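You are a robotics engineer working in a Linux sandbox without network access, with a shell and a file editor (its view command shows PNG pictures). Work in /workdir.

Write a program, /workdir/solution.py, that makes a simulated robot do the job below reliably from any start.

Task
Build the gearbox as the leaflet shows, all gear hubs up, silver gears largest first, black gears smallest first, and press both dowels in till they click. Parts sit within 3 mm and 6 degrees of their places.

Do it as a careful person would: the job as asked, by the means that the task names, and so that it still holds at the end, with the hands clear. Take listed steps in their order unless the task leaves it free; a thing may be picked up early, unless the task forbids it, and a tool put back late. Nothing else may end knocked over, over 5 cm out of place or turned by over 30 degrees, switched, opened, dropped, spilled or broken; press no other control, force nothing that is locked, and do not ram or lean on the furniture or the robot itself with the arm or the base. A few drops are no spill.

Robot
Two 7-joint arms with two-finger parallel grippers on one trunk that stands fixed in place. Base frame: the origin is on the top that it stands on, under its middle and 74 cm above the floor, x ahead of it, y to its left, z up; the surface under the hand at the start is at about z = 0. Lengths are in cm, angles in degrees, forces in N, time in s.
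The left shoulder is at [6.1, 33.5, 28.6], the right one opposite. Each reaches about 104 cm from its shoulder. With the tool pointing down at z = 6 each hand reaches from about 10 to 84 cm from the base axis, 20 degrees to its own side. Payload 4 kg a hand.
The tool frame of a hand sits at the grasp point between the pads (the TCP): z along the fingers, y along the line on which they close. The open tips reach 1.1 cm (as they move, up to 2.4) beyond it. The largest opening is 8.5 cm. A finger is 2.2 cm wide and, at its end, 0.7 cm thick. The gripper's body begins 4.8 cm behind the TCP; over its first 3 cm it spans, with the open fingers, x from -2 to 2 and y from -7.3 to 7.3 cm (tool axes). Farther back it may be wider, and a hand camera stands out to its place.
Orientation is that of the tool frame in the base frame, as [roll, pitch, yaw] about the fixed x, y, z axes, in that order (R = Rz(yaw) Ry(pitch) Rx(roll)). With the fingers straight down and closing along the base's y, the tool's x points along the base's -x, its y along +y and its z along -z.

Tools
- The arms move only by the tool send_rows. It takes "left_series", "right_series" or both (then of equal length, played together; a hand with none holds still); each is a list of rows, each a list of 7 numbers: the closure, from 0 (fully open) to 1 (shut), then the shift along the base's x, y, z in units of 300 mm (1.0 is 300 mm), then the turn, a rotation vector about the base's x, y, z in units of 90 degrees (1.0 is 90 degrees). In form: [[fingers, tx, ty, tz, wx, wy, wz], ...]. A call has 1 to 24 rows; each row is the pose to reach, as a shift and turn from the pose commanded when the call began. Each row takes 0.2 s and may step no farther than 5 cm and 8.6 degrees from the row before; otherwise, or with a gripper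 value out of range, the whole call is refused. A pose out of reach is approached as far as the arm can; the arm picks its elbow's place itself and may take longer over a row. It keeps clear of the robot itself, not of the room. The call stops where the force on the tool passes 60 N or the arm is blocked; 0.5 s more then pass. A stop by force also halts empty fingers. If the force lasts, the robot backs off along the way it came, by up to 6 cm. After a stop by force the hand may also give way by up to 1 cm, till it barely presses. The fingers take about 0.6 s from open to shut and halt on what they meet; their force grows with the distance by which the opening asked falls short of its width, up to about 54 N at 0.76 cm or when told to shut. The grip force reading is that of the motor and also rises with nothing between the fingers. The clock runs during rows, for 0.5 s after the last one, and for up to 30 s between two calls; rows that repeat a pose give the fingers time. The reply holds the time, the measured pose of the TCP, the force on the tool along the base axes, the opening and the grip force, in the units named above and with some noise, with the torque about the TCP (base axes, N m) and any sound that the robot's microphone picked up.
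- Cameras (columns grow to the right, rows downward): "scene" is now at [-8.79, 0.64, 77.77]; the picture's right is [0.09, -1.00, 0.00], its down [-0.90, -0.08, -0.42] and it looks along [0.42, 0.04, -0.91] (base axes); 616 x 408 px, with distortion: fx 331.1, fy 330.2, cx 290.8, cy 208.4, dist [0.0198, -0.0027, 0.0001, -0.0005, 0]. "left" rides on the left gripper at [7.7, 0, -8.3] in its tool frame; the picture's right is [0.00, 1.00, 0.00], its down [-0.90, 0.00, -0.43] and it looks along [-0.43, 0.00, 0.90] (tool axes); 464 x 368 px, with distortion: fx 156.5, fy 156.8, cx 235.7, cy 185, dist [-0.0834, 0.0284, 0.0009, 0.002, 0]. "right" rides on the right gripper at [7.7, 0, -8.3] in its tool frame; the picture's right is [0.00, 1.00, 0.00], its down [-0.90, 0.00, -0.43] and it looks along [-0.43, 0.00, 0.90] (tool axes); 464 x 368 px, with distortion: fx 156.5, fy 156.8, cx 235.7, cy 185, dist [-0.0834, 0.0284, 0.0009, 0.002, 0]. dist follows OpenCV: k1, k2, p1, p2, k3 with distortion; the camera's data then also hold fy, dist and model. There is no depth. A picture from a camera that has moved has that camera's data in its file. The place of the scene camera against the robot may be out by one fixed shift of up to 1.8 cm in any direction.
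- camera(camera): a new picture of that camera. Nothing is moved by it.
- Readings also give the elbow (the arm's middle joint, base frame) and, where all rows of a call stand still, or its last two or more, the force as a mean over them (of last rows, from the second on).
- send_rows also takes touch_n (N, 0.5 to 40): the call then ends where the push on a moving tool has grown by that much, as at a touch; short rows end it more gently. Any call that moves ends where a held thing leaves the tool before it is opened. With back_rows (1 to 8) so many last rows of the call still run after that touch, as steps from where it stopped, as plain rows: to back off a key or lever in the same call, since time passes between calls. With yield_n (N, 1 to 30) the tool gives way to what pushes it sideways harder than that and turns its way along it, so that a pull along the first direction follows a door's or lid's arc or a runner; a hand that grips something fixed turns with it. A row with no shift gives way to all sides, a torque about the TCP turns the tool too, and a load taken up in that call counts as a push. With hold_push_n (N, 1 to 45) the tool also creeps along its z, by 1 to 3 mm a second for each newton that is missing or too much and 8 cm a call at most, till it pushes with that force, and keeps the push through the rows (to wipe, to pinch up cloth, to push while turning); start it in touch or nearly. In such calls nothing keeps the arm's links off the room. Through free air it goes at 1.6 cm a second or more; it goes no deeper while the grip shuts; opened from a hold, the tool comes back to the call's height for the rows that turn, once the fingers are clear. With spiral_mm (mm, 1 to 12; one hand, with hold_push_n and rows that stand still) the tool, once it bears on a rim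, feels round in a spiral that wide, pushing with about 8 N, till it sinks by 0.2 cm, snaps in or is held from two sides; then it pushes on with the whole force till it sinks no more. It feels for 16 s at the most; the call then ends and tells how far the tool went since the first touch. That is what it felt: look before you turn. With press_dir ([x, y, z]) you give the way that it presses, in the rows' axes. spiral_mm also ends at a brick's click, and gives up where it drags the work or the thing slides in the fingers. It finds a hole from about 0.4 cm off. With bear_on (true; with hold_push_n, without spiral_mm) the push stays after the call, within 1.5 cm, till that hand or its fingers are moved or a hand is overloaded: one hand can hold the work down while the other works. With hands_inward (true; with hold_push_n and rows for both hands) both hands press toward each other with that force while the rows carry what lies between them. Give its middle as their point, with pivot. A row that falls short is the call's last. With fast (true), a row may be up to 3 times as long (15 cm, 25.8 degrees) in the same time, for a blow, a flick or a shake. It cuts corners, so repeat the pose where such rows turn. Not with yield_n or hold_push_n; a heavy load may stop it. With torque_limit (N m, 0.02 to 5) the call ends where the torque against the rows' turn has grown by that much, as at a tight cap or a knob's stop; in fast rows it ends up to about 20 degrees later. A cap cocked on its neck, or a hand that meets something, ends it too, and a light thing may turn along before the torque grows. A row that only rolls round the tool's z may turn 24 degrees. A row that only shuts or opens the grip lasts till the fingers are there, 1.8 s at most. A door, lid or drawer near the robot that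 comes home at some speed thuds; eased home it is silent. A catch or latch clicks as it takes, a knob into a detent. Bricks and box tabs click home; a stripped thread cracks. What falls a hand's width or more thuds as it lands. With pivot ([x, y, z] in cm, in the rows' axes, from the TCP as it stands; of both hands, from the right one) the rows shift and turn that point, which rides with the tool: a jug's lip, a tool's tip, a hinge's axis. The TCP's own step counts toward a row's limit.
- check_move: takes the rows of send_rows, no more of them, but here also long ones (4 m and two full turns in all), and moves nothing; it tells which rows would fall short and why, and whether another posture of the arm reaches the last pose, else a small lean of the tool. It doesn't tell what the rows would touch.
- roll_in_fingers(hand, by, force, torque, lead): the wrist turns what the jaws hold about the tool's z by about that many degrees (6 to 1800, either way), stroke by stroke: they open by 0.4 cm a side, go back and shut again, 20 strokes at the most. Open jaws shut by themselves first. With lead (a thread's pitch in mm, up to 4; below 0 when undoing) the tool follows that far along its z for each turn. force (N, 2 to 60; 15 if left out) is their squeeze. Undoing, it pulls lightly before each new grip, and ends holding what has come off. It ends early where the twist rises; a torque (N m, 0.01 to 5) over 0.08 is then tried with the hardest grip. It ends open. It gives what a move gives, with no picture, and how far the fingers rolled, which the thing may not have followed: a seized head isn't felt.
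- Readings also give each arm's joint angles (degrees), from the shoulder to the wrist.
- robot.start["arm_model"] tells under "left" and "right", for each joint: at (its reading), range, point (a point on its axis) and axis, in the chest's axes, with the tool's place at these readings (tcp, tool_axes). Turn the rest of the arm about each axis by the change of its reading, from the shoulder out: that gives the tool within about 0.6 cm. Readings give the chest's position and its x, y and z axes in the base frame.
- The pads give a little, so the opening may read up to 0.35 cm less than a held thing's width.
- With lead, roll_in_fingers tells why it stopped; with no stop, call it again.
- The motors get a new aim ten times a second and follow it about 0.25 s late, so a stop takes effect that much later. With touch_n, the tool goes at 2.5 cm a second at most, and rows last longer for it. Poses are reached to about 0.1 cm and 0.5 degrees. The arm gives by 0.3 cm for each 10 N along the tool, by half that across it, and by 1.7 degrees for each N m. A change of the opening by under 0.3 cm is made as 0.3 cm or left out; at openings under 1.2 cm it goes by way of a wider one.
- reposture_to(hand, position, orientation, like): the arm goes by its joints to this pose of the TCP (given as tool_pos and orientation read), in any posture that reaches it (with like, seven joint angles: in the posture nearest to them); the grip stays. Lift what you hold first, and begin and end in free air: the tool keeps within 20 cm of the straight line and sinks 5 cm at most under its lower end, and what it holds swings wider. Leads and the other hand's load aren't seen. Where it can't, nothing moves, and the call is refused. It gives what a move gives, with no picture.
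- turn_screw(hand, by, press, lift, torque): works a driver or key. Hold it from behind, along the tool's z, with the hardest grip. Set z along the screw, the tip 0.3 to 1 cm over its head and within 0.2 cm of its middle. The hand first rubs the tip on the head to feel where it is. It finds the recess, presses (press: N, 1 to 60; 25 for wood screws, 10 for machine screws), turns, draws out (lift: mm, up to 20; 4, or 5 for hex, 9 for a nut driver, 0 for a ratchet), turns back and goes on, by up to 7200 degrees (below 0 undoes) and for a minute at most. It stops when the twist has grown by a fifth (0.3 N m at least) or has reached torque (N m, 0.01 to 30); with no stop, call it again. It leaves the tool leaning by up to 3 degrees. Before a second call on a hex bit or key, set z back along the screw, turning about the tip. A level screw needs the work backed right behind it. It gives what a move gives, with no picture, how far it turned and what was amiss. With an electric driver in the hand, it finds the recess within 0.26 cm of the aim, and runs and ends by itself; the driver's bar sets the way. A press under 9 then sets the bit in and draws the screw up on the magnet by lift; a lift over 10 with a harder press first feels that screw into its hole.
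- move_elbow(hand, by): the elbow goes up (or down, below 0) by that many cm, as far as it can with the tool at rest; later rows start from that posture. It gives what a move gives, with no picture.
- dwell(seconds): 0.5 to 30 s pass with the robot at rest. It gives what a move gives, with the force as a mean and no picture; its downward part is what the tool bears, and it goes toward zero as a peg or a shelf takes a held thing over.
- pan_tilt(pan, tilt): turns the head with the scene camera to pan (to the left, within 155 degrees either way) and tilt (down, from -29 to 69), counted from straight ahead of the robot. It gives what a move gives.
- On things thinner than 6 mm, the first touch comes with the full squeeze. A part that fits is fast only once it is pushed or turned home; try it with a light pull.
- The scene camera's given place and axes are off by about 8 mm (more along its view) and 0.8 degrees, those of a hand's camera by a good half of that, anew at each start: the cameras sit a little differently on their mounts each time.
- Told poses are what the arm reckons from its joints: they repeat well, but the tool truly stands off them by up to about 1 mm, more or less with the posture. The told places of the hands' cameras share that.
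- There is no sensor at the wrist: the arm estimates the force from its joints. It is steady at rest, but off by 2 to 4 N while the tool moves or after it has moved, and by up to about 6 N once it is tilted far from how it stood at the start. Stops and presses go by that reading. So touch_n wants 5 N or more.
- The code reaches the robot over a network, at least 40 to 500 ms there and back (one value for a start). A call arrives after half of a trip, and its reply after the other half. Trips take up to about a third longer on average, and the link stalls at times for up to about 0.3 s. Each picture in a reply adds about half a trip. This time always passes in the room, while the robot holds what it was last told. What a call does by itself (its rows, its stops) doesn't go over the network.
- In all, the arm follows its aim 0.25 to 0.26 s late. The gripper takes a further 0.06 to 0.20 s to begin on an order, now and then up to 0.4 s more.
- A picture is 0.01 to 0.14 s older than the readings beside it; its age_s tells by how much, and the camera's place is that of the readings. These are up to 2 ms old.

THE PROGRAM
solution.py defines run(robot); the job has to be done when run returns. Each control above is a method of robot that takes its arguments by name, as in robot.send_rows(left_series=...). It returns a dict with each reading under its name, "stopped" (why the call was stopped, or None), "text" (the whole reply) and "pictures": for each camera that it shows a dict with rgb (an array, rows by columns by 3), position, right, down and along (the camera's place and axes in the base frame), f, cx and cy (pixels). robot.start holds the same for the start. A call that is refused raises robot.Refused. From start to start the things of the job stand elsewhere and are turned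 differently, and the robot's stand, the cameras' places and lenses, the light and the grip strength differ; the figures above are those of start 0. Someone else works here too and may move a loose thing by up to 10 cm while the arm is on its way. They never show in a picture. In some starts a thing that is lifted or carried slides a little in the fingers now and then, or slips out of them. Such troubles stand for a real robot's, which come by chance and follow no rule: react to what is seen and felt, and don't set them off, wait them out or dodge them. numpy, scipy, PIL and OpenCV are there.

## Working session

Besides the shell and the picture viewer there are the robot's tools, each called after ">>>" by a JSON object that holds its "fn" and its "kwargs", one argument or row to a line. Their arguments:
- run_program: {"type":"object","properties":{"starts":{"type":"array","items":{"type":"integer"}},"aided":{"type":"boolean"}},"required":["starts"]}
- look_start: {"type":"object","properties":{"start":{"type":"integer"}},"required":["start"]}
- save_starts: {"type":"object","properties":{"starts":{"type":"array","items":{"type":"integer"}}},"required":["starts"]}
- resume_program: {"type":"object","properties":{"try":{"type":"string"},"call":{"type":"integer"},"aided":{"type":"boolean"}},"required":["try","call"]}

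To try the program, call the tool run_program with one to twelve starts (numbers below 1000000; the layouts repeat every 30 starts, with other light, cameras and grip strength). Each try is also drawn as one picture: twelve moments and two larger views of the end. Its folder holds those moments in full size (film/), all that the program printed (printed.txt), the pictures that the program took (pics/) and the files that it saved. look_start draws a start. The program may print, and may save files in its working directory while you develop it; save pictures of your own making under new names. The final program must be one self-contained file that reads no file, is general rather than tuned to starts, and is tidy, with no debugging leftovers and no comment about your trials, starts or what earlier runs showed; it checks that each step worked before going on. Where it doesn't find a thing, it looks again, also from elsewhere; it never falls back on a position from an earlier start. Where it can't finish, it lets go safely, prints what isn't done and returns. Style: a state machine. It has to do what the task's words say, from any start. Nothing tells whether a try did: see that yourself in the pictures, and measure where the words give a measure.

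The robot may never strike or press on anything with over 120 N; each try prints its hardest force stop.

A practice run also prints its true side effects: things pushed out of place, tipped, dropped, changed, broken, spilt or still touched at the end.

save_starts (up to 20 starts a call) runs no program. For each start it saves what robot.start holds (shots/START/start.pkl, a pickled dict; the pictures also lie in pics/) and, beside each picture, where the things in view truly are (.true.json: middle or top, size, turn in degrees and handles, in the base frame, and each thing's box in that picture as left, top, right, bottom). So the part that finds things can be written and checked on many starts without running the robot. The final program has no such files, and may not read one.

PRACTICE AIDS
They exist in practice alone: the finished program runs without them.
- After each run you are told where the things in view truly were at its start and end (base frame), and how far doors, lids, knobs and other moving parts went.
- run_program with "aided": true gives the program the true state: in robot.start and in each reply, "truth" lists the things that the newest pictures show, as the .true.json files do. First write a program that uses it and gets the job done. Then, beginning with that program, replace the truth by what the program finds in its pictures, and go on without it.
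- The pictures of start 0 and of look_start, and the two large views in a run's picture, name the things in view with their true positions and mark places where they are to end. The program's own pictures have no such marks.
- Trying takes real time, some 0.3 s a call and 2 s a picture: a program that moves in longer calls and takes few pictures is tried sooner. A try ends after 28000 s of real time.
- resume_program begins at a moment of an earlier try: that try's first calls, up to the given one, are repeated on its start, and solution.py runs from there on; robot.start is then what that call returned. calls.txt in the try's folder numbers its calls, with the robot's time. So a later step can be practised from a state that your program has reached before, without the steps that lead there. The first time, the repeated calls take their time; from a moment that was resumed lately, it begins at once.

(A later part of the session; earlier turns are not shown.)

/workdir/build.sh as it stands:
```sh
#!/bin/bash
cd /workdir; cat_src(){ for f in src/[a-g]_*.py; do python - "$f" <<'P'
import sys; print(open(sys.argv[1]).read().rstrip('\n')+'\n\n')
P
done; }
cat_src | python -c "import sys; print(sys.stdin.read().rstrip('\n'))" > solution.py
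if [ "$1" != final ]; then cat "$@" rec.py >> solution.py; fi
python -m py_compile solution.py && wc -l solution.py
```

```bash
cd /workdir && cat src/f_plan.py
```

```text
# ---------------------------------------------------------------- planning

YAWS = range(0, 360, 15)
LEANS = (0, 12, -12, 24, -24, 34, -34)
ROLLS = (0, 10, -10, 20, -20, 30, -30)


@dataclass
class Grip:
    """A way for an arm to hold a part: the part in the tool's axes, its width, and the opening for coming at it."""
    arm: Arm
    held: Part
    width: float
    opening: float
    sure: bool              # whether it is known which side of the part is which
    shallow: float = 0.0    # how much deeper the fingers should go if nothing is felt in their way

    @property
    def lean(self):
        """The lean of the hand at which the part stands upright."""
        return heading((-self.held.axis[2], -self.held.axis[0]))

    @property
    def endwise(self):
        return abs(self.held.axis[1]) > 0.5

    @property
    def resting_lean(self):
        """The lean of the hand at which the part could rest on the table, lying or on end."""
        rests = (0, 90, -90) if self.held.kind.is_rod else (180 * (abs(self.lean) > 100),)
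        return 0 if self.endwise else min((wrap(self.lean - rest) for rest in rests), key=abs)

    @property
    def bites(self):
        """Whether the pads reach past enough of a rod's axis."""
        x, _, z = self.held.at(np.arange(0, self.held.kind.length, 0.1)[:, None]).T
        return not self.held.kind.is_rod or ((np.abs(x) < 1.1) & (z < tip_reach(self.width))).sum() > 6

    @property
    def hand(self):
        """Points on the hand with the fingers open and with them shut on the part."""
        return np.concatenate([hand_points(self.opening), hand_points(round(self.width, 1))])

    @property
    def laden(self):
        """Points on the shut hand and on the part in it."""
        return np.concatenate([hand_points(round(self.width, 1)), self.held.skin(0.7)])

    @property
    def part(self):
        return self.held.in_base(self.arm.pose)

    def pose(self, part, axes):
        """The hand's pose with these axes that brings what it holds to the given part's place."""
        return part.middle - axes @ self.held.middle, axes

    def hover(self, part, axes):
        """The pose from which the hand comes down on the part."""
        pose = self.pose(part, axes)
        return raised(pose, 1.6 + part.skin()[:, 2].max() - placed(self.hand, pose)[:, 2].min())


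def pinches(part, cramped=False):
    """Where the fingertips can close on a part: the point, the width there, the yaws, leans and rolls that suit, and a cost."""
    kind, up = part.kind, part.axis * np.sign(part.axis[2] + 1e-6)
    yaws = YAWS if abs(part.axis[2]) > 0.97 else (heading(part.axis), heading(-part.axis))
    leans, rolls = (LEANS + (40, -40, 46, -46), ROLLS) if cramped else (LEANS, (0,))
    if not kind.is_rod:
        yield part.at(0.5) - UP * (0.98 - 0.6 * up[2]), 2 * kind.radius, (yaws, leans, [0]), 0.0
        if kind.form == "gear" and part.axis[2] > 0.97:
            yield part.at(1.08), 2 * kind.discs[1][0], (yaws, [0], [0]), 4.0
    elif abs(part.axis[2]) > 0.7:
        top = part.middle + up * kind.length / 2
        yield top - up * (1.6 if kind.form == "shaft" else 0.9), 2 * kind.discs[-1][0], (yaws, leans, [0]), 0.0
    elif kind.form == "shaft":
        for share in (0.45, 0.6, 0.3)[:1 + 2 * cramped]:
            yield (part.at(max(kind.discs[1][1] + 1.45, share * kind.length)) - UP * 0.7, 2 * kind.discs[2][0],
                   (yaws, leans, rolls), abs(share - 0.45) * 10)
    else:
        yield part.at(0.05) - UP * 0.48, 2 * kind.radius, (yaws, leans if cramped else [0], rolls), 0.0
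        yield part.middle - UP * 0.48, 2 * kind.radius, (yaws, leans, rolls), 0.0
        for aside, skew in lattice((0, 0.4, -0.4, 0.75, -0.75), (0, 12, -12, 24, -24)) if cramped else [(0, 0)]:
            across = rot_z(yaws[0] + 90 + skew)[:, 0]
            yield (part.middle - UP * 0.45 + aside * across, float(np.ptp(part.skin(0.2) @ np.cross(UP, across))),
                   ([heading(across)], (0, 6, -6, 12, -12, 20, -20), [0]), 1.0 + 3 * abs(aside) + abs(skew) / 20)


def pinching(arm, part, point, width, axes, play, sidelong=0.0):
    """The grip that has the fingertips at the point, and comes at it with so much play."""
    held = part.in_tool((point - axes @ (sidelong, 0, tip_reach(width)), axes))
    return Grip(arm, held, width, round(width + play, 1), sure=part.kind.form != "gear" or part.is_flat)


def grips(arm, part, heights, cramped):
    """Every way in which the arm can take the part where it is: the cost, the grip and the hand's axes."""
    on_end, by_feel = abs(part.axis[2]) > 0.7, cramped and part.kind.form == "dowel"
    ways = [part] + [part.flipped()] * part.kind.is_even
    play = 0.6 if cramped else 1.4 if part.kind.is_rod else 1.0
    for way in [max(ways, key=lambda way: way.axis[2])] if on_end else ways:
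        for point, width, angles, cost in pinches(way, cramped):
            for yaw, lean, roll in lattice(*angles):
                axes = facing(yaw, lean, roll)
                sidelong = 0.0 if part.kind.is_rod and on_end else float(np.interp(abs(lean), (0, 20, 34, 46), (0, 0.5, 0.5, 0.8)) * np.sign(lean))
                grip = pinching(arm, way, point + (axes[:, 2] + UP) * 0.48 * (roll != 0) * (1, 1, 0), width, axes, play, sidelong)
                pose = grip.pose(way, axes)
                effort = arm.effort(pose, raised(pose, 6)) + arm.trespass(point)
                if effort == math.inf:
                    continue
                hand = placed(grip.hand, pose)
                lift = max(0.0, 0.11 - heights.headroom(hand))
                grip.shallow = max(lift - 0.18, 0.01) * by_feel
                grip.held = way.in_tool(raised(pose, grip.shallow or lift))
                if (grip.shallow or lift) < 0.4 and grip.bites:
                    yield cost + effort + (abs(lean) + abs(roll)) / 15 + 4 * lift + heights.tightness(hand + UP * lift), grip, axes


def rollings(arm, part, heights):
    """Ways to roll a lying rod into the open under the shut fingertips: the cost, the arm, its pose and its stroke."""
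    along, shares = unit(at_height(part.axis, 0)), np.linspace(0, 1, 5)[:, None, None]
    across, spine = np.cross(UP, along), part.at(np.linspace(0, part.kind.length, 7)[:, None])
    top = part.middle + UP * (part.kind.radius_at(part.kind.length / 2) + tip_reach(0))
    room = heights.room(part.middle[2] - 0.2)
    for by, x, y, yaw in lattice((0.5, -0.5, 0.9, -0.9), (0, 0.5, -0.5, 1, -1), (0, 0.45, -0.45), (90, -90)):
        gain = room[cells(spine + by * across)].min() - room[cells(spine)].min()
        if gain > 0.15 and abs(y + by) < 1:
            pose, stroke = (top + x * along + y * across, facing(heading(along) + yaw)), 2 * by * across
            cost = arm.effort(pose, raised(pose, 6)) + arm.trespass(top) + abs(x) - 3 * gain
            yield cost + 0.1 * heights.tightness(placed(hand_points(0), pose) + shares * stroke), arm, pose, stroke


def seating(grip, seat, heights):
    """The best way to bring the held part to its seat: the cost, the hand's axes, and how far short it has to stop.

    Stopping short costs dearly, since a gear that falls the rest of the way may jump off its shaft.
    """
    best, most = (math.inf, None, 0), {"gear": 2.0, "ring": 1.5, "bearing": 0.6}.get(seat.kind.form, 0.2)
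    if grip.endwise or abs(grip.lean) > 45:
        return best
    points = grip.hand
    off_axis = np.linalg.norm(np.cross(points - grip.held.foot, grip.held.axis), axis=1)
    points = points[(off_axis < 1) | (off_axis > seat.kind.radius * (not seat.kind.is_rod))]
    for yaw in YAWS:
        pose = grip.pose(seat, facing(yaw, grip.lean))
        effort = grip.arm.effort(pose, raised(pose, 16 - seat.foot[2]))
        if effort < math.inf:
            hand = placed(points, pose)
            short = max(0.0, 0.01 - heights.headroom(hand))
            cost = effort + 11 * short ** 2 + heights.tightness(hand + UP * short)
            if short < most and cost < best[0]:
                best = cost, pose[1], short
    return best


def pressing(arm, top, gap, heights):
    """The pose in which the fingertips, this far apart, bear on a point with the most room around the hand."""
    def cost(pose):
        turning = Rotation.from_matrix(pose[1] @ arm.axes.T).magnitude()
        return arm.effort(pose, raised(pose, 6)) + heights.tightness(placed(hand_points(gap), pose)) + 0.5 * turning

    return min(((top + UP * tip_reach(gap), facing(yaw)) for yaw in YAWS), key=cost)


def settings_down(grip, spots, heights):
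    """Poses that bring the held part to rest on one of the spots, first those from which it can best be taken again."""
    def retaking(pose):
        return grip.arm.effort(pose) + grip.arm.trespass(pose[0]) + heights.tightness(placed(hand_points(2.6), pose))

    lean, laden, options = np.clip(grip.resting_lean, -46, 46), grip.laden, []
    bulk = np.r_[grip.hand, grip.held.skin(0.7)]
    for spot in spots:
        for axes in (facing(yaw, lean) for yaw in YAWS):
            pose = spot - axes @ grip.held.middle, axes
            pose = raised(pose, -placed(laden, pose)[:, 2].min())
            axis = axes @ grip.held.axis
            cost = grip.arm.effort(pose, raised(pose, 8)) + 0.02 * apart(spot, grip.arm.position)
            if cost < math.inf:
                lies = grip.held.kind.is_rod and abs(axis[2]) < 0.7
                ends = [axis] + [-axis] * grip.held.kind.is_even if lies else [np.array([-1.0, 0, 0])]
                cost += min(retaking((at_height(spot - 1.5 * end, 2.7), facing(heading(end)))) for end in ends)
                options.append((cost + heights.tightness(placed(bulk, raised(pose, 0.2))), pose))
    return [pose for cost, pose in sorted(options, key=lambda option: option[0]) if cost < math.inf]


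def can_hand_over(grip):
    """Whether the other hand can take the part from this grip and have it upright."""
    kind = grip.held.kind
    if kind.is_rod:
        return bool(not grip.endwise and abs(grip.lean - 90) < 22 and grip.held.at(kind.length)[0] < -2.1)
    return kind.form == "gear" and abs(grip.lean) > 150


def meetings(grip, taker, heights):
    """Places for a handover, the best first: the cost, the giver's pose, the taker's grip and its axes."""
    giver, kind, found = grip.arm, grip.held.kind, []
    upright = standing(kind, (0, 0, 0))
    point, width, *_ = list(pinches(upright))[-1]
    taking = pinching(taker, upright, point, width, facing(0), play=2.0)
    tipped = 0 if kind.is_rod else 90
    lean = wrap(grip.lean - tipped)
    for x, y, z, aside in lattice(range(14, 43, 7), range(-24, 25, 8), (15, 19, 24), range(-60, 61, 15)):
        yaw = aside - 90 * giver.sign
        giving = np.array([x, y, z]) - facing(yaw, lean) @ grip.held.middle, facing(yaw, lean)
        cost = giver.effort(giving, backed(giving, 5))
        if cost < math.inf:
            part = grip.held.in_base(giving)
            cost += 0.15 * z + 3 * over_case(giver.case, part.middle, margin=4) + heights.tightness(placed(grip.hand, giving))
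            for axes in (facing(yaw + by, tipped) for by in ((-90, 90) if kind.is_rod else (180,))):
                pose = taking.pose(part, axes)
                total = cost + taker.effort(pose, backed(pose, 5)) + heights.tightness(placed(taking.hand, pose))
                found += [(total, giving, taking, axes)] * bool(total < math.inf)
    return sorted(found, key=lambda meeting: meeting[0])


def over_case(case, points, margin=0.5):
    local = case.to_local(points)[..., :2]
    return ((local > np.min(PLATE, 0) - margin) & (local < np.max(PLATE, 0) + margin)).all(-1)


def route(arm, start, goal, points, heights, loaded):
    """The best clear way between two poses, as its cost and its poses; a load is kept low, and beside the case."""
    best, ends = (math.inf, None), (start[0][2], goal[0][2])
    tipping = abs(start[1][2, 2] - goal[1][2, 2]) > 0.4
    for bulge, haste in lattice((0, 6, -6, 12, -12), (0, 0.3, -0.3) if tipping else (0,)):
        level_way = arm.arc(raised(start, -ends[0]), raised(goal, -ends[1]), bulge, haste, fineness=3)
        swept = np.array([placed(points, pose) for pose in level_way])
        track = np.array([position for position, _ in level_way])
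        length = np.linalg.norm(np.diff(track, axis=0), axis=1) @ (1 + 8 * loaded * over_case(arm.case, track[1:]))
        for level, caution in ((3, 0.0), (1, 3.0)):
            z = max(0.8 - heights.headroom(swept, level), min(ends) if loaded else min(max(ends), 20))
            way = [raised(pose, z) for pose in level_way[::3]]
            cost = caution + 0.15 * (max(z - ends[0], 0) + max(z - ends[1], 0)) + 0.03 * length + arm.effort(*way[1:], goal)
            if cost < best[0]:
                best = cost, way[:1] + way + way[-1:] + [goal]
    return best
```

```bash
cd /workdir && sed -n 1,260p src/g_job.py
```

```text
# ---------------------------------------------------------------- the job

# Stations of the left hand as x, y, z, yaw and lean; the right hand's are their mirror images.
PARK = (30, 58, 32, 215, 0)
CASE_LOOKS = [(24, 2, 30, 180, 0), (30, 12, 32, 180, 0), (20, -8, 32, 160, 0)]
TOUR = [(11, 8, 22, 100, 20), (26, 2, 22, 180, 0), (44, 12, 22, 180, 0), (48, 40, 22, 115, 0), (22, 33, 22, 180, 25),
        (30, 52, 22, 215, 0), (10, 58, 22, 260, 25)]
MOST_TRIES = 10
# The costs of a match with close pictures under which a part may well be there, and no other place need be seen.
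LIKELY, CERTAIN = -0.25, -0.35
# How deep a part has gone in once it has found its way, and once it stays there by itself.
BITES = {"shaft": (0.4, 1.5), "gear": (0.4, 0.8), "ring": (0.4, 0.8), "bearing": (0.25, 0.35), "dowel": (0.05, 0.25)}
# The push that tight parts get when they seem to be home.
FIRM = {"bearing": 40, "dowel": 48}

State = Enum("State", "SET_UP SURVEY SEARCH CHOOSE ROLL PICK HAND_OVER SET_ASIDE INSERT PRESS RECOVER FINISH END")


class Job:
    """The state machine: each state is a method that returns the next state."""

    def __init__(self, robot):
        self.robot = robot
        self.arms = [Arm(robot, "left"), Arm(robot, "right")]
        self.arms[0].other, self.arms[1].other = self.arms[::-1]
        self.room = None
        self.first_views = []
        self.last_seen = []     # the loose parts as they were before the latest survey
        self.fitted = []
        self.kind = None        # the part in work,
        self.grip = None        # how it is or will be held,
        self.axes = None        # and the hand's axes for taking it
        self.roll_plan = None
        self.tries = Counter()
        self.slides = Counter()
        self.searches = Counter()   # how often each part has been sought in vain
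        self.presses = 0            # how often the part in work has been pressed without being found home
        self.bad_grips = []
        self.bad_meetings = []
        self.dropped = set()    # the names of parts that may have fallen into the case
        self.distrusted = []    # parts that were not where a survey had them

    def run(self):
        state = State.SET_UP
        while state is not State.END:
            try:
                state = getattr(self, state.name.lower())()
            except (Mishap, self.robot.Refused) as trouble:
                print(f"{state.name} {self.kind.name if self.kind else ''}: {trouble}")
                self.tries[self.kind] += 1
                if isinstance(trouble, Dropped) and over_case(self.room.case, self.grip.arm.position, margin=6):
                    self.dropped.add(self.kind.name)
                state = State.END if state is State.FINISH else State.RECOVER
        undone = [f"{kind.name} ({kind.place})" for kind in KINDS if kind not in self.fitted]
        print("Not fitted: " + ", ".join(undone) if undone else "The gearbox is built.")

    # ---- moving about

    def obstacles(self, other_hand, avoiding=np.zeros((0, 3))):
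        return self.room.heights(also=np.r_[avoiding, placed(hand_points(WIDEST), other_hand)])

    def travel(self, arm, goal, avoiding=np.zeros((0, 3))):
        """Moves the hand, with what it holds, to a pose by a clear way."""
        points = self.grip.laden if arm.loaded else hand_points(round(arm.gap, 1))
        way = route(arm, arm.aim, goal, points, self.obstacles(arm.other.pose, avoiding), arm.loaded)[1]
        if way is None:
            raise Mishap(f"no clear way for the {arm.side} arm")
        arm.raise_elbow()
        arm.settle(way)

    def park(self, arm):
        if np.linalg.norm(arm.position - arm.station(*PARK)[0]) > 1:
            self.travel(arm, arm.station(*PARK))

    def look_from(self, arm, pose):
        arm.follow(arm.arc(arm.aim, pose), hold=3)
        return arm.look()

    def tour(self, arm, case):
        """Pictures from above all that stands on the arm's side of the table; the arm ends parked."""
        arm.rise_to(22)
        arm.grip(0)
        arm.raise_elbow()
        poses = [arm.station(*station) for station in TOUR]
        poses[3:3] = [(case.to_base((x - MOUNT[0], 5 + 21 * arm.sign, 22)), facing(180)) for x in (-5, 9)]
        askew = rot_z((0, 35, -35)[self.searches[self.kind] % 3])
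        poses = [(at, askew @ axes if arm.strain((at, askew @ axes)) < 0.9 else axes) for at, axes in poses]
        views = [self.look_from(arm, pose) for pose in poses]
        arm.follow(arm.arc(arm.aim, arm.station(*PARK)))
        return views

    # ---- finding things

    def set_up(self):
        """Finds the case, and from its marks how each hand's camera truly sits."""
        for arm in self.arms:
            arm.shift(UP * (36 - arm.position[2]))
            arm.reposture(arm.station(*PARK))
        views = []
        for arm in self.arms:
            arm.grip(0)
            for station in CASE_LOOKS:
                high = [self.look_from(arm, arm.station(*station))]
                score, case = find_case(high[0])
                if score > 0.08:
                    break
            else:
                raise Mishap("the case is not in sight")
            close = []
            for z, yaw in ((22, 180), (13, 195), (12, 90), (13, 20), (22, 90)):
                axes = facing(yaw * arm.sign)
                (high if z > 20 else close).append(self.look_from(arm, (case.to_base((0, 3, z)) - 4 * axes[:, 0], axes)))
            around = self.tour(arm, case)
            case, correction, _ = calibrate(high, case, np.zeros(6))
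            for _ in range(2):
                case, correction, miss = calibrate(high + close + around, case, correction)
            if miss > 0.5:
                raise Mishap(f"the {arm.side} camera's pictures of the case do not agree")
            arm.case, arm.correction = case, correction
            views += high + close + around
        self.first_views = views
        self.map_room(views)
        return State.SEARCH

    def survey(self):
        arms = sorted(self.arms, key=lambda arm: -np.linalg.norm(arm.position - arm.station(*PARK)[0]))
        self.park(arms[1])
        self.map_room([view for arm in arms for view in self.tour(arm, arm.case)])
        return State.SEARCH

    def map_room(self, views):
        left, right = (arm.case for arm in self.arms)
        self.last_seen = self.room.loose if self.room else []
        self.room = Room(views, Frame((left.origin + right.origin) / 2, (left.yaw + right.yaw) / 2), self.fitted)
        self.room.find_parts([kind for kind in KINDS if kind not in self.fitted], self.distrusted)

    def search(self):
        """Goes to look closely at lying shafts, at a part that has given trouble, and wherever a missing one may be."""
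        for part in [part for part in self.room.loose if part.kind == self.kind or part.is_lying_shaft]:
            self.room.loose.remove(part)
            part, cost = self.room.examine(part, self.look_around(part))
            if cost < LIKELY:
                self.room.add(part)
        for kind in self.missing():
            if kind in self.due() or not self.searches[kind]:
                self.seek(kind)
        self.dropped &= {kind.name for kind in self.missing()}
        return State.CHOOSE

    def seek(self, kind):
        """Adds the likeliest candidate for a missing part to the room; failed grips count against a place."""
        candidates = []
        for guess in self.guesses(kind):
            part, cost = self.room.examine(guess, self.look_around(guess))
            doubted = cost + 0.05 * len(self.failures_at(part))
            if (cost if kind in self.due() else 2 * doubted - cost) < LIKELY:
                candidates.append((doubted, part))
                if doubted < CERTAIN:
                    break
        if candidates:
            self.room.add(min(candidates, key=lambda candidate: candidate[0])[1])
        else:
            self.searches[kind] += 1

    def missing(self):
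        return [kind for kind in KINDS if kind not in self.fitted and not self.room.part(kind)]

    def guesses(self, kind):
        """Where a missing part may be."""
        for part in self.last_seen:
            if part.kind.name == kind.name and all(np.linalg.norm(part.middle - other.middle) > 0.8 for other in self.room.loose):
                yield replace(part, kind=kind)
        yield from self.room.suspects(kind, self.first_views * (kind.name in self.dropped))

    def look_around(self, part):
        """Close pictures of a part from up to three sides."""
        heights, others = self.room.heights(also=part.skin()), self.room.heights()
        options = {arm: [] for arm in self.arms}
        for arm in self.arms:
            for yaw in YAWS:
                pose = part.middle + UP * (3 + part.kind.radius + part.kind.length / 2), facing(yaw)
                pose = raised(pose, max(0.0, 1 - heights.headroom(placed(hand_points(0), pose), level=2)))
                eye = placed(MOUNT, pose)
                cost = arm.effort(pose) + 0.2 * pose[0][2] + 5 * others.hides(part.middle, eye)
                options[arm] += [(cost + arm.trespass(pose[0]), yaw, pose)] * bool(cost < math.inf)
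        arm = min(self.arms, key=lambda arm: sum(sorted([cost for cost, *_ in options[arm]] + [20] * 12)[:12]))
        chosen = {}
        for _, yaw, pose in sorted(options[arm], key=lambda option: option[0]):
            if len(chosen) < 3 and all(abs(wrap(yaw - other)) > 70 for other in chosen):
                chosen[yaw] = pose
        self.park(arm.other)
        arm.grip(0)
        views = []
        for pose in sorted(chosen.values(), key=lambda pose: arm.polar(pose)[3]):
            with suppress(Mishap):
                self.travel(arm, pose, avoiding=part.skin())
                views.append(arm.look())
        return views

    # ---- the states of one part

    def due(self):
        """What is left of the leaflet's first unfinished step."""
        return next((left for step in STEPS if (left := [kind for kind in step if kind not in self.fitted])), [])

    def after(self, grip, heights):
        """What has to follow once the part is held so, and the cost of that."""
        options = [(25 + 3 * self.tries[grip.held.kind] + 0.1 * max(abs(grip.resting_lean) - 40, 0), State.SET_ASIDE)]
        if grip.held.kind in self.due() and grip.sure:
            options.append((seating(grip, self.room.seat(grip.held.kind), heights)[0], State.INSERT))
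            options += [(6.0, State.HAND_OVER)] * can_hand_over(grip)
        return min(options, key=lambda option: option[0])

    def failures_at(self, part):
        """The grips that have failed on such a part at about this place."""
        return [(arm, tried, axes) for arm, tried, axes in self.bad_grips
                if tried.kind.name == part.kind.name and apart(tried.middle, part.middle) < 1.5]

    def best_grip(self, part, cramped):
        """The grip and the hand's axes for taking a part at the least cost, counting what follows; or None."""
        heights, later, options = self.room.heights(without=[part.kind]), {}, []
        for cost, grip, axes in (option for arm in self.arms for option in grips(arm, part, heights, cramped)):
            key = grip.arm, grip.endwise or round(grip.lean / 4), grip.width, can_hand_over(grip)
            if key not in later:
                later[key] = self.after(grip, heights)[0]
            failures = sum(arm is grip.arm and axes[:, 1] @ bad[:, 1] > 0.9 for arm, _, bad in self.failures_at(part))
            options.append((cost + later[key] + 5 * failures, grip, axes))
        heights = self.room.heights()
        for _, grip, axes in sorted(options, key=lambda option: option[0]):
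            if route(grip.arm, grip.arm.station(*PARK), grip.hover(part, axes), hand_points(grip.opening), heights, False)[1]:
                return grip, axes

    def best_roll(self, part):
        """The arm, pose and stroke for rolling a lying rod, or None."""
        heights = self.room.heights(without=[part.kind])
        ways = [way for arm in self.arms if abs(part.axis[2]) < 0.5 and part.kind.is_rod for way in rollings(arm, part, heights)]
        cost, *plan = min(ways, key=lambda way: way[0], default=[math.inf])
        return plan if cost < math.inf else None

    def plan_for(self, part):
        """Plans how to take a part, or how to get it free first; gives the state that does so, or None."""
        plan = self.best_grip(part, cramped=False) or not self.failures_at(part) and self.best_grip(part, cramped=True)
        self.roll_plan = None if plan else self.best_roll(part)
        if self.roll_plan:
            return State.ROLL
        if plan := plan or self.best_grip(part, cramped=True):
            self.grip, self.axes = plan
            return State.PICK

    def choose(self):
        """Takes up a part that is due, or first whatever lies on it; at need the hand goes nearer to bulky things."""
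        due = sorted(self.due(), key=lambda kind: kind != self.kind)
        if not due:
            return State.FINISH
        parts = [self.room.uppermost(part) for part in map(self.room.part, due) if part]
        for _ in range(4):
            for part in parts:
                if state := self.plan_for(part):
                    self.kind = part.kind
                    return state
```

```bash
cd /workdir && sed -n 260,520p src/g_job.py; cat rec.py chaos.py
```

```text
                    return state
            self.room.pare_bulk()
        self.kind = due[0]
        self.tries[self.kind] += 1.5
        raise Mishap("no finger room at it" if self.room.part(self.kind) else "it is not in sight")

    def roll(self):
        """Rolls a rod that the fingers cannot get around into the open."""
        (arm, pose, stroke), part = self.roll_plan, self.room.part(self.kind)
        self.tries[self.kind] += 0.5
        self.park(arm.other)
        arm.grip(0)
        self.travel(arm, raised(pose, 1.5))
        if not arm.feel_down(pose[0][2] - 0.6, touch=6) or abs(arm.position[2] - pose[0][2]) > 0.45:
            self.bad_grips.append((arm, part, pose[1]))
            raise Mishap("the fingertips do not bear on it")
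        arm.follow([(arm.aim[0] + share * stroke, pose[1]) for share in np.linspace(-0.3, 1, 14).clip(0)], hold_push_n=6)
        arm.aim = arm.position, pose[1]
        arm.rise_to(pose[0][2] + 1)
        self.room.loose[self.room.loose.index(part)] = part.moved(stroke / 2)
        return State.SURVEY

    def pick(self):
        grip, arm, part = self.grip, self.grip.arm, self.room.part(self.kind)
        self.bad_grips.append((arm, part, self.axes))
        self.park(arm.other)
        arm.grip(grip.opening)
        self.travel(arm, grip.hover(part, self.axes))
        seen = self.room.confirm(part, arm.look())
        if seen is None:
            self.distrusted.append(part)
            raise Mishap("it is not where it was seen")
        if self.kind.form == "gear" and grip.sure and self.hub_is_up(seen) != (seen.axis[2] > 0):
            self.room.loose[self.room.loose.index(part)] = seen.flipped()
            self.bad_grips.pop()
            self.tries[self.kind] += 0.5
            return State.CHOOSE
        axes = rot_z(wrap(heading(seen.axis) - heading(part.axis)) * (abs(part.axis[2]) < 0.97)) @ self.axes
        arm.go(raised(grip.hover(seen, axes), -0.5))
        goal = grip.pose(seen, axes)[0]
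        if arm.feel(goal - UP * grip.shallow, touch=8) and arm.position[2] > goal[2] + 0.15 * bool(grip.shallow):
            raise Mishap("the fingers met something on the way down")
        if grip.shallow:
            grip.held = seen.in_tool((at_height(goal, arm.position[2]), axes))
        self.take_hold(grip)
        self.bad_grips.pop()
        self.room.loose.remove(part)
        return self.after(grip, self.room.heights())[1]

    def hub_is_up(self, gear):
        """Whether fingertips that straddle the middle of a gear on the table come down past a hub."""
        arm, gap, hover = self.grip.arm, 2.7, self.grip.arm.aim
        lowest = np.array([-1.1 * np.sign(round(self.axes[2, 0], 1)), 0, tip_reach(gap)])
        over = at_height(gear.middle, 2.4) - self.axes @ lowest, self.axes
        arm.grip(gap)
        arm.go(over)
        touched = arm.feel_down(over[0][2] - 2, touch=7)
        height = placed(lowest, arm.pose)[2]
        arm.follow([over, hover])
        arm.grip(self.grip.opening)
        if not touched or not 0.7 < height < 1.9:
            raise Mishap(f"its top is felt at {height:.2f} cm")
        return height < 1.3

    def take_hold(self, grip):
        """Shuts the fingers and checks by their opening that they have the part."""
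        grip.arm.grip(0)
        gap = grip.arm.gap
        if abs(gap + 0.08 - grip.width) > 0.33 + 0.3 * grip.endwise:
            grip.arm.grip(max(grip.opening, gap + 1))
            raise Mishap(f"the fingers closed to {gap:.2f} cm, not to {grip.width:.2f}")
        grip.arm.loaded = True

    def has_slid(self):
        """Whether the part sits elsewhere in the fingers than where it was taken; pictures may say so twice at most."""
        arm = self.grip.arm
        seen = self.slides[self.kind] < 2 and out_of_place(self.grip.part, arm.look())
        self.slides[self.kind] += seen
        return seen or arm.gap < self.grip.width - 0.5

    def has_ways(self, giving, taking, pose):
        """Whether both hands can come to a handover at these poses, and go on from there."""
        giver, taker = self.grip.arm, taking.arm
        return (route(giver, backed(giving, 6), giver.station(*PARK), hand_points(round(self.grip.opening + 0.8, 1)),
                      self.obstacles(raised(pose, 0.5)), False)[1]
                and route(taker, taker.aim, backed(pose, 10), hand_points(taking.opening), self.obstacles(giving), False)[1]
                and route(giver, giver.aim, giving, self.grip.laden, self.obstacles(taker.pose), True)[1]
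                and self.resting_pose(taking, pose))

    def resting_pose(self, grip, start):
        """The best pose for putting the held part down that can be reached from the start, or None."""
        heights = self.obstacles(grip.arm.other.station(*PARK))
        for pose in settings_down(grip, self.room.free_spots(), heights)[:40]:
            if route(grip.arm, start, raised(pose, 2), grip.laden, heights, True)[1]:
                return pose

    def hand_over(self):
        """Stands a lying rod on end, or turns a gear over, by passing it to the other hand."""
        giver, taker, heights = self.grip.arm, self.grip.arm.other, self.room.heights()
        untried = [meeting for meeting in meetings(self.grip, taker, heights)
                   if all(apart(meeting[1][0], failed) > 6 for failed in self.bad_meetings)]
        for _, giving, taking, axes in untried[:300]:
            if self.has_ways(giving, taking, taking.pose(self.grip.held.in_base(giving), axes)):
                break
        else:
            return State.SET_ASIDE
        taker.grip(taking.opening)
        self.bad_meetings.append(giving[0])
        self.travel(giver, giving)
        if self.has_slid():
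            return State.SET_ASIDE
        part = self.grip.part
        pose = taking.pose(part.moved(taker.case.to_base(giver.case.to_local(part.middle)) - part.middle), axes)
        self.travel(taker, backed(pose, 10))
        try:
            giver.go(giver.aim)
            taker.go(backed(pose, 2.5))
            if taker.feel(pose[0], touch=8):
                raise Mishap("the hands met")
            self.take_hold(taking)
        except Mishap:
            taker.go(backed(pose, 10))
            self.park(taker)
            raise
        self.bad_meetings.pop()
        giver.grip(self.grip.opening + 0.8)
        self.grip = taking
        giver.go(backed(giving, 6.5))
        self.park(giver)
        return State.SET_ASIDE

    def set_aside(self):
        """Brings the part down on a free place. An upright shaft is gauged there; all else is let go and taken anew."""
        grip, arm, kind = self.grip, self.grip.arm, self.kind
        self.tries[kind] += 0.5
        self.park(arm.other)
        pose = self.resting_pose(grip, arm.aim)
        if pose is None:
            raise Mishap("there is no place to put it down")
        self.travel(arm, raised(pose, 2))
        touched = arm.feel_down(pose[0][2] - 1.5, touch=8)
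        if touched and kind.form == "shaft" and grip.part.axis[2] > 0.9:
            grip.held = gauge(grip.part, arm.look()).in_tool(arm.pose)
            if self.tries[kind] < MOST_TRIES and self.after(grip, self.room.heights())[1] is State.INSERT:
                return State.INSERT
            yaw = heading(-arm.axes[:, 0])
            arm.go(grip.pose(standing(kind, grip.part.foot), facing(yaw, grip.lean)), hold=3)
        self.room.loose.append(at_rest(grip.part))
        arm.grip(grip.opening)
        arm.rise_to(grip.hover(grip.part, arm.axes)[0][2])
        return State.CHOOSE if self.tries[kind] < MOST_TRIES else State.FINISH

    def gate(self, above, heights):
        """The pose beside the case from which the held part is best brought in over its seat."""
        arm, laden, options = self.grip.arm, self.grip.laden, []
        for side in (-11.5, 11.5):
            beside = above[0] + rot_z(arm.case.yaw)[:, 0] * (side - PLACES[self.kind.place][0]), above[1]
            cost, way = route(arm, beside, above, laden, heights, True)
            if way:
                options.append((cost + route(arm, arm.aim, way[0], laden, heights, True)[0], way[0]))
        return min(options, key=lambda option: option[0], default=(0, above))[1]

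    def insert(self):
        """Lowers the part onto its shaft or into its bore, and lets go once it has taken."""
        grip, arm, kind = self.grip, self.grip.arm, self.kind
        seat, heights = self.room.seat(kind, arm.case), self.room.heights()
        _, axes, short = seating(grip, seat, heights)
        seated = grip.pose(seat, axes)
        entering, home = raised(seated, kind.entry - kind.seated), seated[0][2] + (short or -0.5)
        self.travel(arm, self.gate(raised(entering, 1.4), heights))
        if self.has_slid():
            return State.SET_ASIDE
        self.travel(arm, raised(entering, 1.4))

        def depth():
            return entering[0][2] - arm.position[2]

        bite, hold = BITES[kind.form]
        try:
            touched = arm.feel_down(home, touch=8)
            if -0.3 < depth() < bite:
                arm.feel_round()
            if depth() > bite and arm.position[2] > seated[0][2] + short + 0.2:
                touched = arm.feel_down(home, touch=22)
        except Dropped:
            return State.PRESS
        there = touched and abs(arm.position[2] - seated[0][2]) < 0.25
        if not there and (depth() < hold or kind.form == "shaft"):
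            reached = depth()
            arm.rise_to(entering[0][2] + 1.4)
            raise Mishap(f"it goes in by {reached:.2f} cm only")
        if not there or kind.form in ("bearing", "dowel"):
            return State.PRESS
        arm.grip(grip.opening)
        arm.rise_to(entering[0][2] + 3)
        self.fitted.append(kind)
        return State.CHOOSE

    def press(self):
        """Lets go, pushes the part home with the fingertips, and feels that it is there."""
        arm, kind = self.grip.arm, self.kind
        self.presses += 1
        gap = 0.0 if kind.is_rod else 1.6
        around = self.room.heights(without=[shaft for shaft in STEPS[0] if shaft.place == kind.place])
        home = pressing(arm, self.room.seat(kind, arm.case).at(kind.length), gap, around)
        rise = kind.entry - kind.seated
        arm.grip(self.grip.opening)
        arm.rise_to(max(home[0][2] + rise + 1.6, arm.position[2] + 2))
        arm.grip(gap)
        self.travel(arm, raised(home, rise + 1.5))

        def proud():
            return arm.position[2] - home[0][2]

        clicked = False
        if arm.feel_down(home[0][2] - 0.5, touch=8) and proud() < rise - 0.1:
            while not clicked and proud() > -0.4 and arm.force[2] < (FIRM.get(kind.form, -9) if proud() < 0.2 else 50):
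                arm.shift(at_height(0.012 * arm.force, -0.35 if arm.force[2] < 20 else -0.18), hold=2)
                clicked = kind.form == "dowel" and "snap" in arm.text
        standing_out = proud()
        arm.rise_to(home[0][2] + rise + 1.5)
        if standing_out > 0.3 and self.presses < 3:
            raise Mishap(f"it is felt {standing_out:.2f} cm above its place")
        self.presses = 0
        if abs(standing_out) > 0.3:
            raise Dropped("it is not on its seat")
        self.fitted.append(kind)
        return State.CHOOSE

    # ---- trouble and the end

    def recover(self):
        if 0 < self.presses < 4:
            return State.PRESS
        self.presses = 0
        if any(arm.loaded for arm in self.arms):
            return State.SET_ASIDE if self.tries[self.kind] < MOST_TRIES + 2 else State.FINISH
        if self.grip and self.grip.arm.gap < self.grip.opening - 0.3:
            self.grip.arm.grip(self.grip.opening)
        if self.tries[self.kind] >= MOST_TRIES:
            return State.FINISH
        return State.SURVEY if self.room else State.SET_UP

    def finish(self):
        for arm in self.arms if self.room else []:
            with suppress(Mishap):
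                if arm.loaded:
                    arm.feel_down(0, touch=8)
                    arm.grip(self.grip.opening)
                self.park(arm)
        return State.END


def run(robot):
    Job(robot).run()


# ---- development recorder
import pickle as _pk, time as _time, sys as _sys
np.set_printoptions(precision=2,suppress=True,linewidth=200)
class _Rec:
    def __init__(s,r): s.r=r; s.start=r.start; s.Refused=r.Refused; s.n=0; s.calls=0; s.last=r.start; s.truth=[]; s.job=None
    def tag(s):
        f=_sys._getframe(); names=[]
        while f:
            if isinstance(f.f_locals.get('self'),Job) and f.f_code.co_name not in('run','<listcomp>','<genexpr>'): names.append(f.f_code.co_name)
            f=f.f_back
        return '.'.join(names[::-1])
    def __getattr__(s,name):
        f=getattr(s.r,name)
        def call(**kw):
            r=f(**kw); s.calls+=1; J=s.job; kn=J.kind.name if J and J.kind else ''
            if name=='camera':
                s.n+=1; T=r.get('truth'); s.truth=(T['things'] if isinstance(T,dict) else T) or []
                ex={}
                if J:
                    ex=dict(kind=(J.kind.name,J.kind.place) if J.kind else None,fitted=[(k.name,k.place) for k in J.fitted],held=(J.grip.held.foot,J.grip.held.axis,J.grip.width) if J.grip else None,
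                        loose=[(p.kind.name,p.kind.place,p.foot,p.axis) for p in J.room.loose] if J.room else [],call=s.calls)
                    for a in J.arms:
                        if a.case: _pk.dump((a.case.origin,a.case.yaw,a.correction),open(a.side+'.cal','wb'))
                _pk.dump(dict(pictures=r['pictures'],truth=s.truth,tag=s.tag(),ex=ex,state={k:v for k,v in s.last.items() if k not in('pictures','truth')}),open('p%03d.pkl'%s.n,'wb'))
                with open('moves.txt','a') as o: print(s.calls,'PIC',s.n,s.tag(),file=o)
            elif name!='check_move':
                s.last=r
                h=kw.get('hand') or ('left' if 'left_series' in kw else 'right')
                ex=[l[:150].replace(': the force on the tool changed by as much as was asked','').split('; the commanded')[0] for l in r['text'].split('\n') if not l.startswith(('stops so','left_','right_','chest','head','time','left joints','right joints'))]
                foot=''
                if J and J.grip and J.grip.arm.loaded and J.grip.arm.side==h:
                    foot='foot %.2f'%J.grip.held.in_base((np.array(r[h+'_tool_pos']),Rotation.from_euler('xyz',r[h+'_orientation'],degrees=True).as_matrix())).foot[2]
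                with open('moves.txt','a') as o: print(s.calls,r['time'],s.tag(),'['+kn+']',h[0],name[:4],{k:v for k,v in kw.items() if k in('touch_n','hold_push_n','spiral_mm')} or '',r[h+'_tool_pos'],[round(x) for x in r[h+'_orientation']],'F',r[h+'_ft_force'],'gap',r[h+'_finger_gap'],foot,'j',[round(x) for x in r[h+'_joint angles']],ex or '',file=o)
            return r
        return call
def _note(*a):
    with open('moves.txt','a') as o: print(_R[0].calls,'NOTE',*a,file=o)
_R=[None]; _v,_c,_f=Room.examine,Room.confirm,Room.find_parts
def _verify(s,g,views):
    _J.clear(); r=_v(s,g,views); p=r[0]; _note('verify',g.kind.name,g.middle,g.axis,'->',(p.middle,p.axis),np.array(_J)); return r
_J=[]; _j=Room.judge
def _judge(s,*a,**k):
    r=_j(s,*a,**k); _J.append(r[1]); return r
Room.judge=_judge
def _confirm(s,p,view):
    r=_c(s,p,view); _note('confirm',p.kind.name,p.middle,'->',r and (r.middle-p.middle,r.axis)); return r
def _find(s,*a):
    _f(s,*a); _note('found',[(p.kind.name,p.middle.round(1).tolist()) for p in s.loose] if len(s.loose)<5 else len(s.loose))
Room.examine,Room.confirm,Room.find_parts=_verify,_confirm,_find
def run(robot):
    _R[0]=R=_Rec(globals().get("WRAP",lambda r:r)(robot)); R.job=J=Job(R)
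    try: J.run()
    finally:
        for a in J.arms:
            if a.case: _pk.dump((a.case.origin,a.case.yaw,a.correction),open(a.side+'.cal','wb'))
        print('time',R.last['time'],'calls',R.calls,'pics',R.n,'cpu %.0f'%_time.process_time())


# ---- practice harness: lets go of parts in mid-carry
class _Chaos:
    def __init__(s,r):
        s.r=r; s.start=r.start; s.Refused=r.Refused; s.done=Counter()
        s.rng=np.random.default_rng(int(abs(r.start['left_tool_pos'][0])*1000+r.start['pictures']['scene']['f']*100))
    def __getattr__(s,name):
        f=getattr(s.r,name)
        if name!='send_rows': return f
        def call(**kw):
            J=_R[0].job; key=next(k for k in kw if k.endswith('series')); arm=J.arms[key[0]=='r']; rows=kw[key]
            if arm.loaded and len(kw)==1 and s.done[J.kind]<1 and _R[0].tag().endswith('travel'):
                for k in range(1,len(rows)):
                    step=np.linalg.norm(np.subtract(rows[k],rows[k-1])[1:4])*30
                    p=arm.position+np.array(rows[k][1:4])*30
                    if s.rng.random()<CH*step*(INCASE if over_case(arm.case,p,-1) else 1):
                        s.done[J.kind]+=1; op=max(0,1-(arm.gap+1.5)/WIDEST)
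                        new=rows[:k]+[[op,*r[1:]] for r in (rows[k:k+2]+rows[-1:]*2)[:2]]; new+=[new[-1]]*2
                        if len(new)>24: s.done[J.kind]-=1; break
                        f(**{key:new}); r=f(**{key:[[1,0,0,0,0,0,0]]*3})
                        r['stopped']='the held thing left the tool'; r['text']+='\nFORCED: the held thing left the tool'
                        print('  drop',J.kind.name,p.round(1)); return r
            return f(**kw)
        return call
WRAP=_Chaos; CH=0.016; INCASE=0.3
```

```bash
cd /workdir && cp -r src src_ctx8 && ./build.sh final
```

```text
1947 solution.py
```

>>> {"fn": "run_program", "kwargs": {
  "starts": [217,218]
}}

```text
start 217: the program ran to its end; ended at 1004 s after 503 calls; force stops 0; side effects: none; picture: runs/044_start217/film.png
truly, at the start (base frame, cm): black mainshaft middle [38.3, -30.1, 6.7], turned -86.0 degrees; silver layshaft middle [38.6, -35.1, 6.0], turned -86.0 degrees; short kick spindle middle [28.5, -21.0, 4.6], turned 17.0 degrees; largest silver gear middle [18.1, 31.5, 0.8], turned 135.0 degrees; large silver gear middle [28.3, 13.3, 0.8], turned 21.0 degrees; medium silver gear middle [15.3, -6.3, 0.8], turned 175.0 degrees; small silver gear middle [44.6, 4.6, 0.8], turned -174.0 degrees; small black gear middle [41.9, 11.4, 0.8], turned 107.0 degrees; medium black gear middle [51.8, 14.2, 0.8], turned -9.0 degrees; large black gear middle [43.0, 27.9, 0.8], turned 171.0 degrees; kick pinion middle [44.5, -7.9, 0.8], turned 43.0 degrees; kick ratchet middle [26.2, -28.2, 0.5], turned -61.0 degrees; sealed bearing middle [18.5, -15.4, 0.5], turned -116.0 degrees; sealed bearing middle [31.1, -55.7, 0.5], turned 113.0 degrees; hollow dowel middle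 [42.0, -11.2, 0.6], turned 155.0 degrees; hollow dowel middle [51.0, -36.6, 0.6], turned -90.0 degrees
truly, at the end (base frame, cm): black mainshaft middle [33.5, -8.6, 8.3], turned 64.0 degrees; silver layshaft middle [33.5, -12.8, 7.6], turned 5.0 degrees; short kick spindle middle [31.9, -17.3, 6.1], turned 18.0 degrees; largest silver gear middle [33.5, -12.8, 5.3], turned 31.0 degrees; large silver gear middle [33.5, -12.8, 6.9], turned 126.0 degrees; medium silver gear middle [33.5, -12.8, 8.5], turned 160.0 degrees; small silver gear middle [33.5, -12.8, 10.1], turned 112.0 degrees; small black gear middle [33.5, -8.6, 6.9], turned 167.0 degrees; medium black gear middle [33.5, -8.6, 8.5], turned -23.0 degrees; large black gear middle [33.5, -8.6, 10.1], turned -128.0 degrees; kick pinion middle [31.9, -17.3, 5.3], turned 58.0 degrees; kick ratchet middle [31.9, -17.3, 6.6], turned 134.0 degrees; sealed bearing middle [33.5, -12.8, 11.4], turned 169.0 degrees; sealed bearing middle [33.5, -8.6, 11.4], turned -112.0 degrees; hollow dowel middle [28.4, -4.8, 6.4], turned -84.0 degrees; hollow dowel middle [36.3, -18.1, 6.4], turned -148.0 degrees
The gearbox is built.

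start 218: the program ran to its end; ended at 2306 s after 961 calls; force stops 0; side effects: none; picture: runs/044_start218/film.png
truly, at the start (base frame, cm): black mainshaft middle [39.3, -27.1, 6.7], turned -93.0 degrees; silver layshaft middle [39.0, -32.1, 6.0], turned -93.0 degrees; short kick spindle middle [44.5, -6.9, 0.9], turned -160.0 degrees; largest silver gear middle [24.0, 37.6, 0.8], turned 84.0 degrees; large silver gear middle [7.9, 14.0, 0.8], turned -50.0 degrees; medium silver gear middle [46.7, 42.4, 0.8], turned -9.0 degrees; small silver gear middle [17.0, 13.1, 0.8], turned -105.0 degrees; small black gear middle [26.8, 15.8, 0.8], turned 168.0 degrees; medium black gear middle [41.1, 15.4, 0.8], turned -163.0 degrees; large black gear middle [42.1, 2.8, 0.8], turned 1.0 degrees; kick pinion middle [14.7, -12.5, 0.8], turned 21.0 degrees; kick ratchet middle [25.8, -26.2, 0.5], turned 27.0 degrees; sealed bearing middle [13.0, -0.6, 0.5], turned -69.0 degrees; sealed bearing middle [40.2, -10.8, 0.5], turned 143.0 degrees; hollow dowel middle [48.9, -40.6, 0.6], turned -62.0 degrees; hollow dowel middle [45.4, -33.9, 0.6], turned 137.0 degrees
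truly, at the end (base frame, cm): black mainshaft middle [28.5, -3.6, 8.3], turned 66.0 degrees; silver layshaft middle [28.5, -7.8, 7.6], turned -123.0 degrees; short kick spindle middle [26.9, -12.3, 6.1], turned -26.0 degrees; largest silver gear middle [28.5, -7.8, 5.3], turned -48.0 degrees; large silver gear middle [28.5, -7.8, 6.9], turned -140.0 degrees; medium silver gear middle [28.5, -7.8, 8.5], turned -99.0 degrees; small silver gear middle [28.5, -7.8, 10.1], turned 15.0 degrees; small black gear middle [28.5, -3.6, 6.9], turned 167.0 degrees; medium black gear middle [28.5, -3.6, 8.5], turned -118.0 degrees; large black gear middle [28.5, -3.6, 10.1], turned 46.0 degrees; kick pinion middle [26.9, -12.3, 5.3], turned -98.0 degrees; kick ratchet middle [26.9, -12.3, 6.6], turned 57.0 degrees; sealed bearing middle [28.5, -3.6, 11.4], turned -54.0 degrees; sealed bearing middle [28.5, -7.8, 11.4], turned -130.0 degrees; hollow dowel middle [23.4, 0.1, 6.4], turned -53.0 degrees; hollow dowel middle [31.2, -13.1, 6.4], turned 76.0 degrees
INSERT black mainshaft: it slipped out of the fingers
CHOOSE black mainshaft: it is not in sight
CHOOSE black mainshaft: it is not in sight
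INSERT kick pinion: it slipped out of the fingers
PICK largest silver gear: its top is felt at 0.48 cm
SET_ASIDE hollow dowel: it slipped out of the fingers
The gearbox is built.
```

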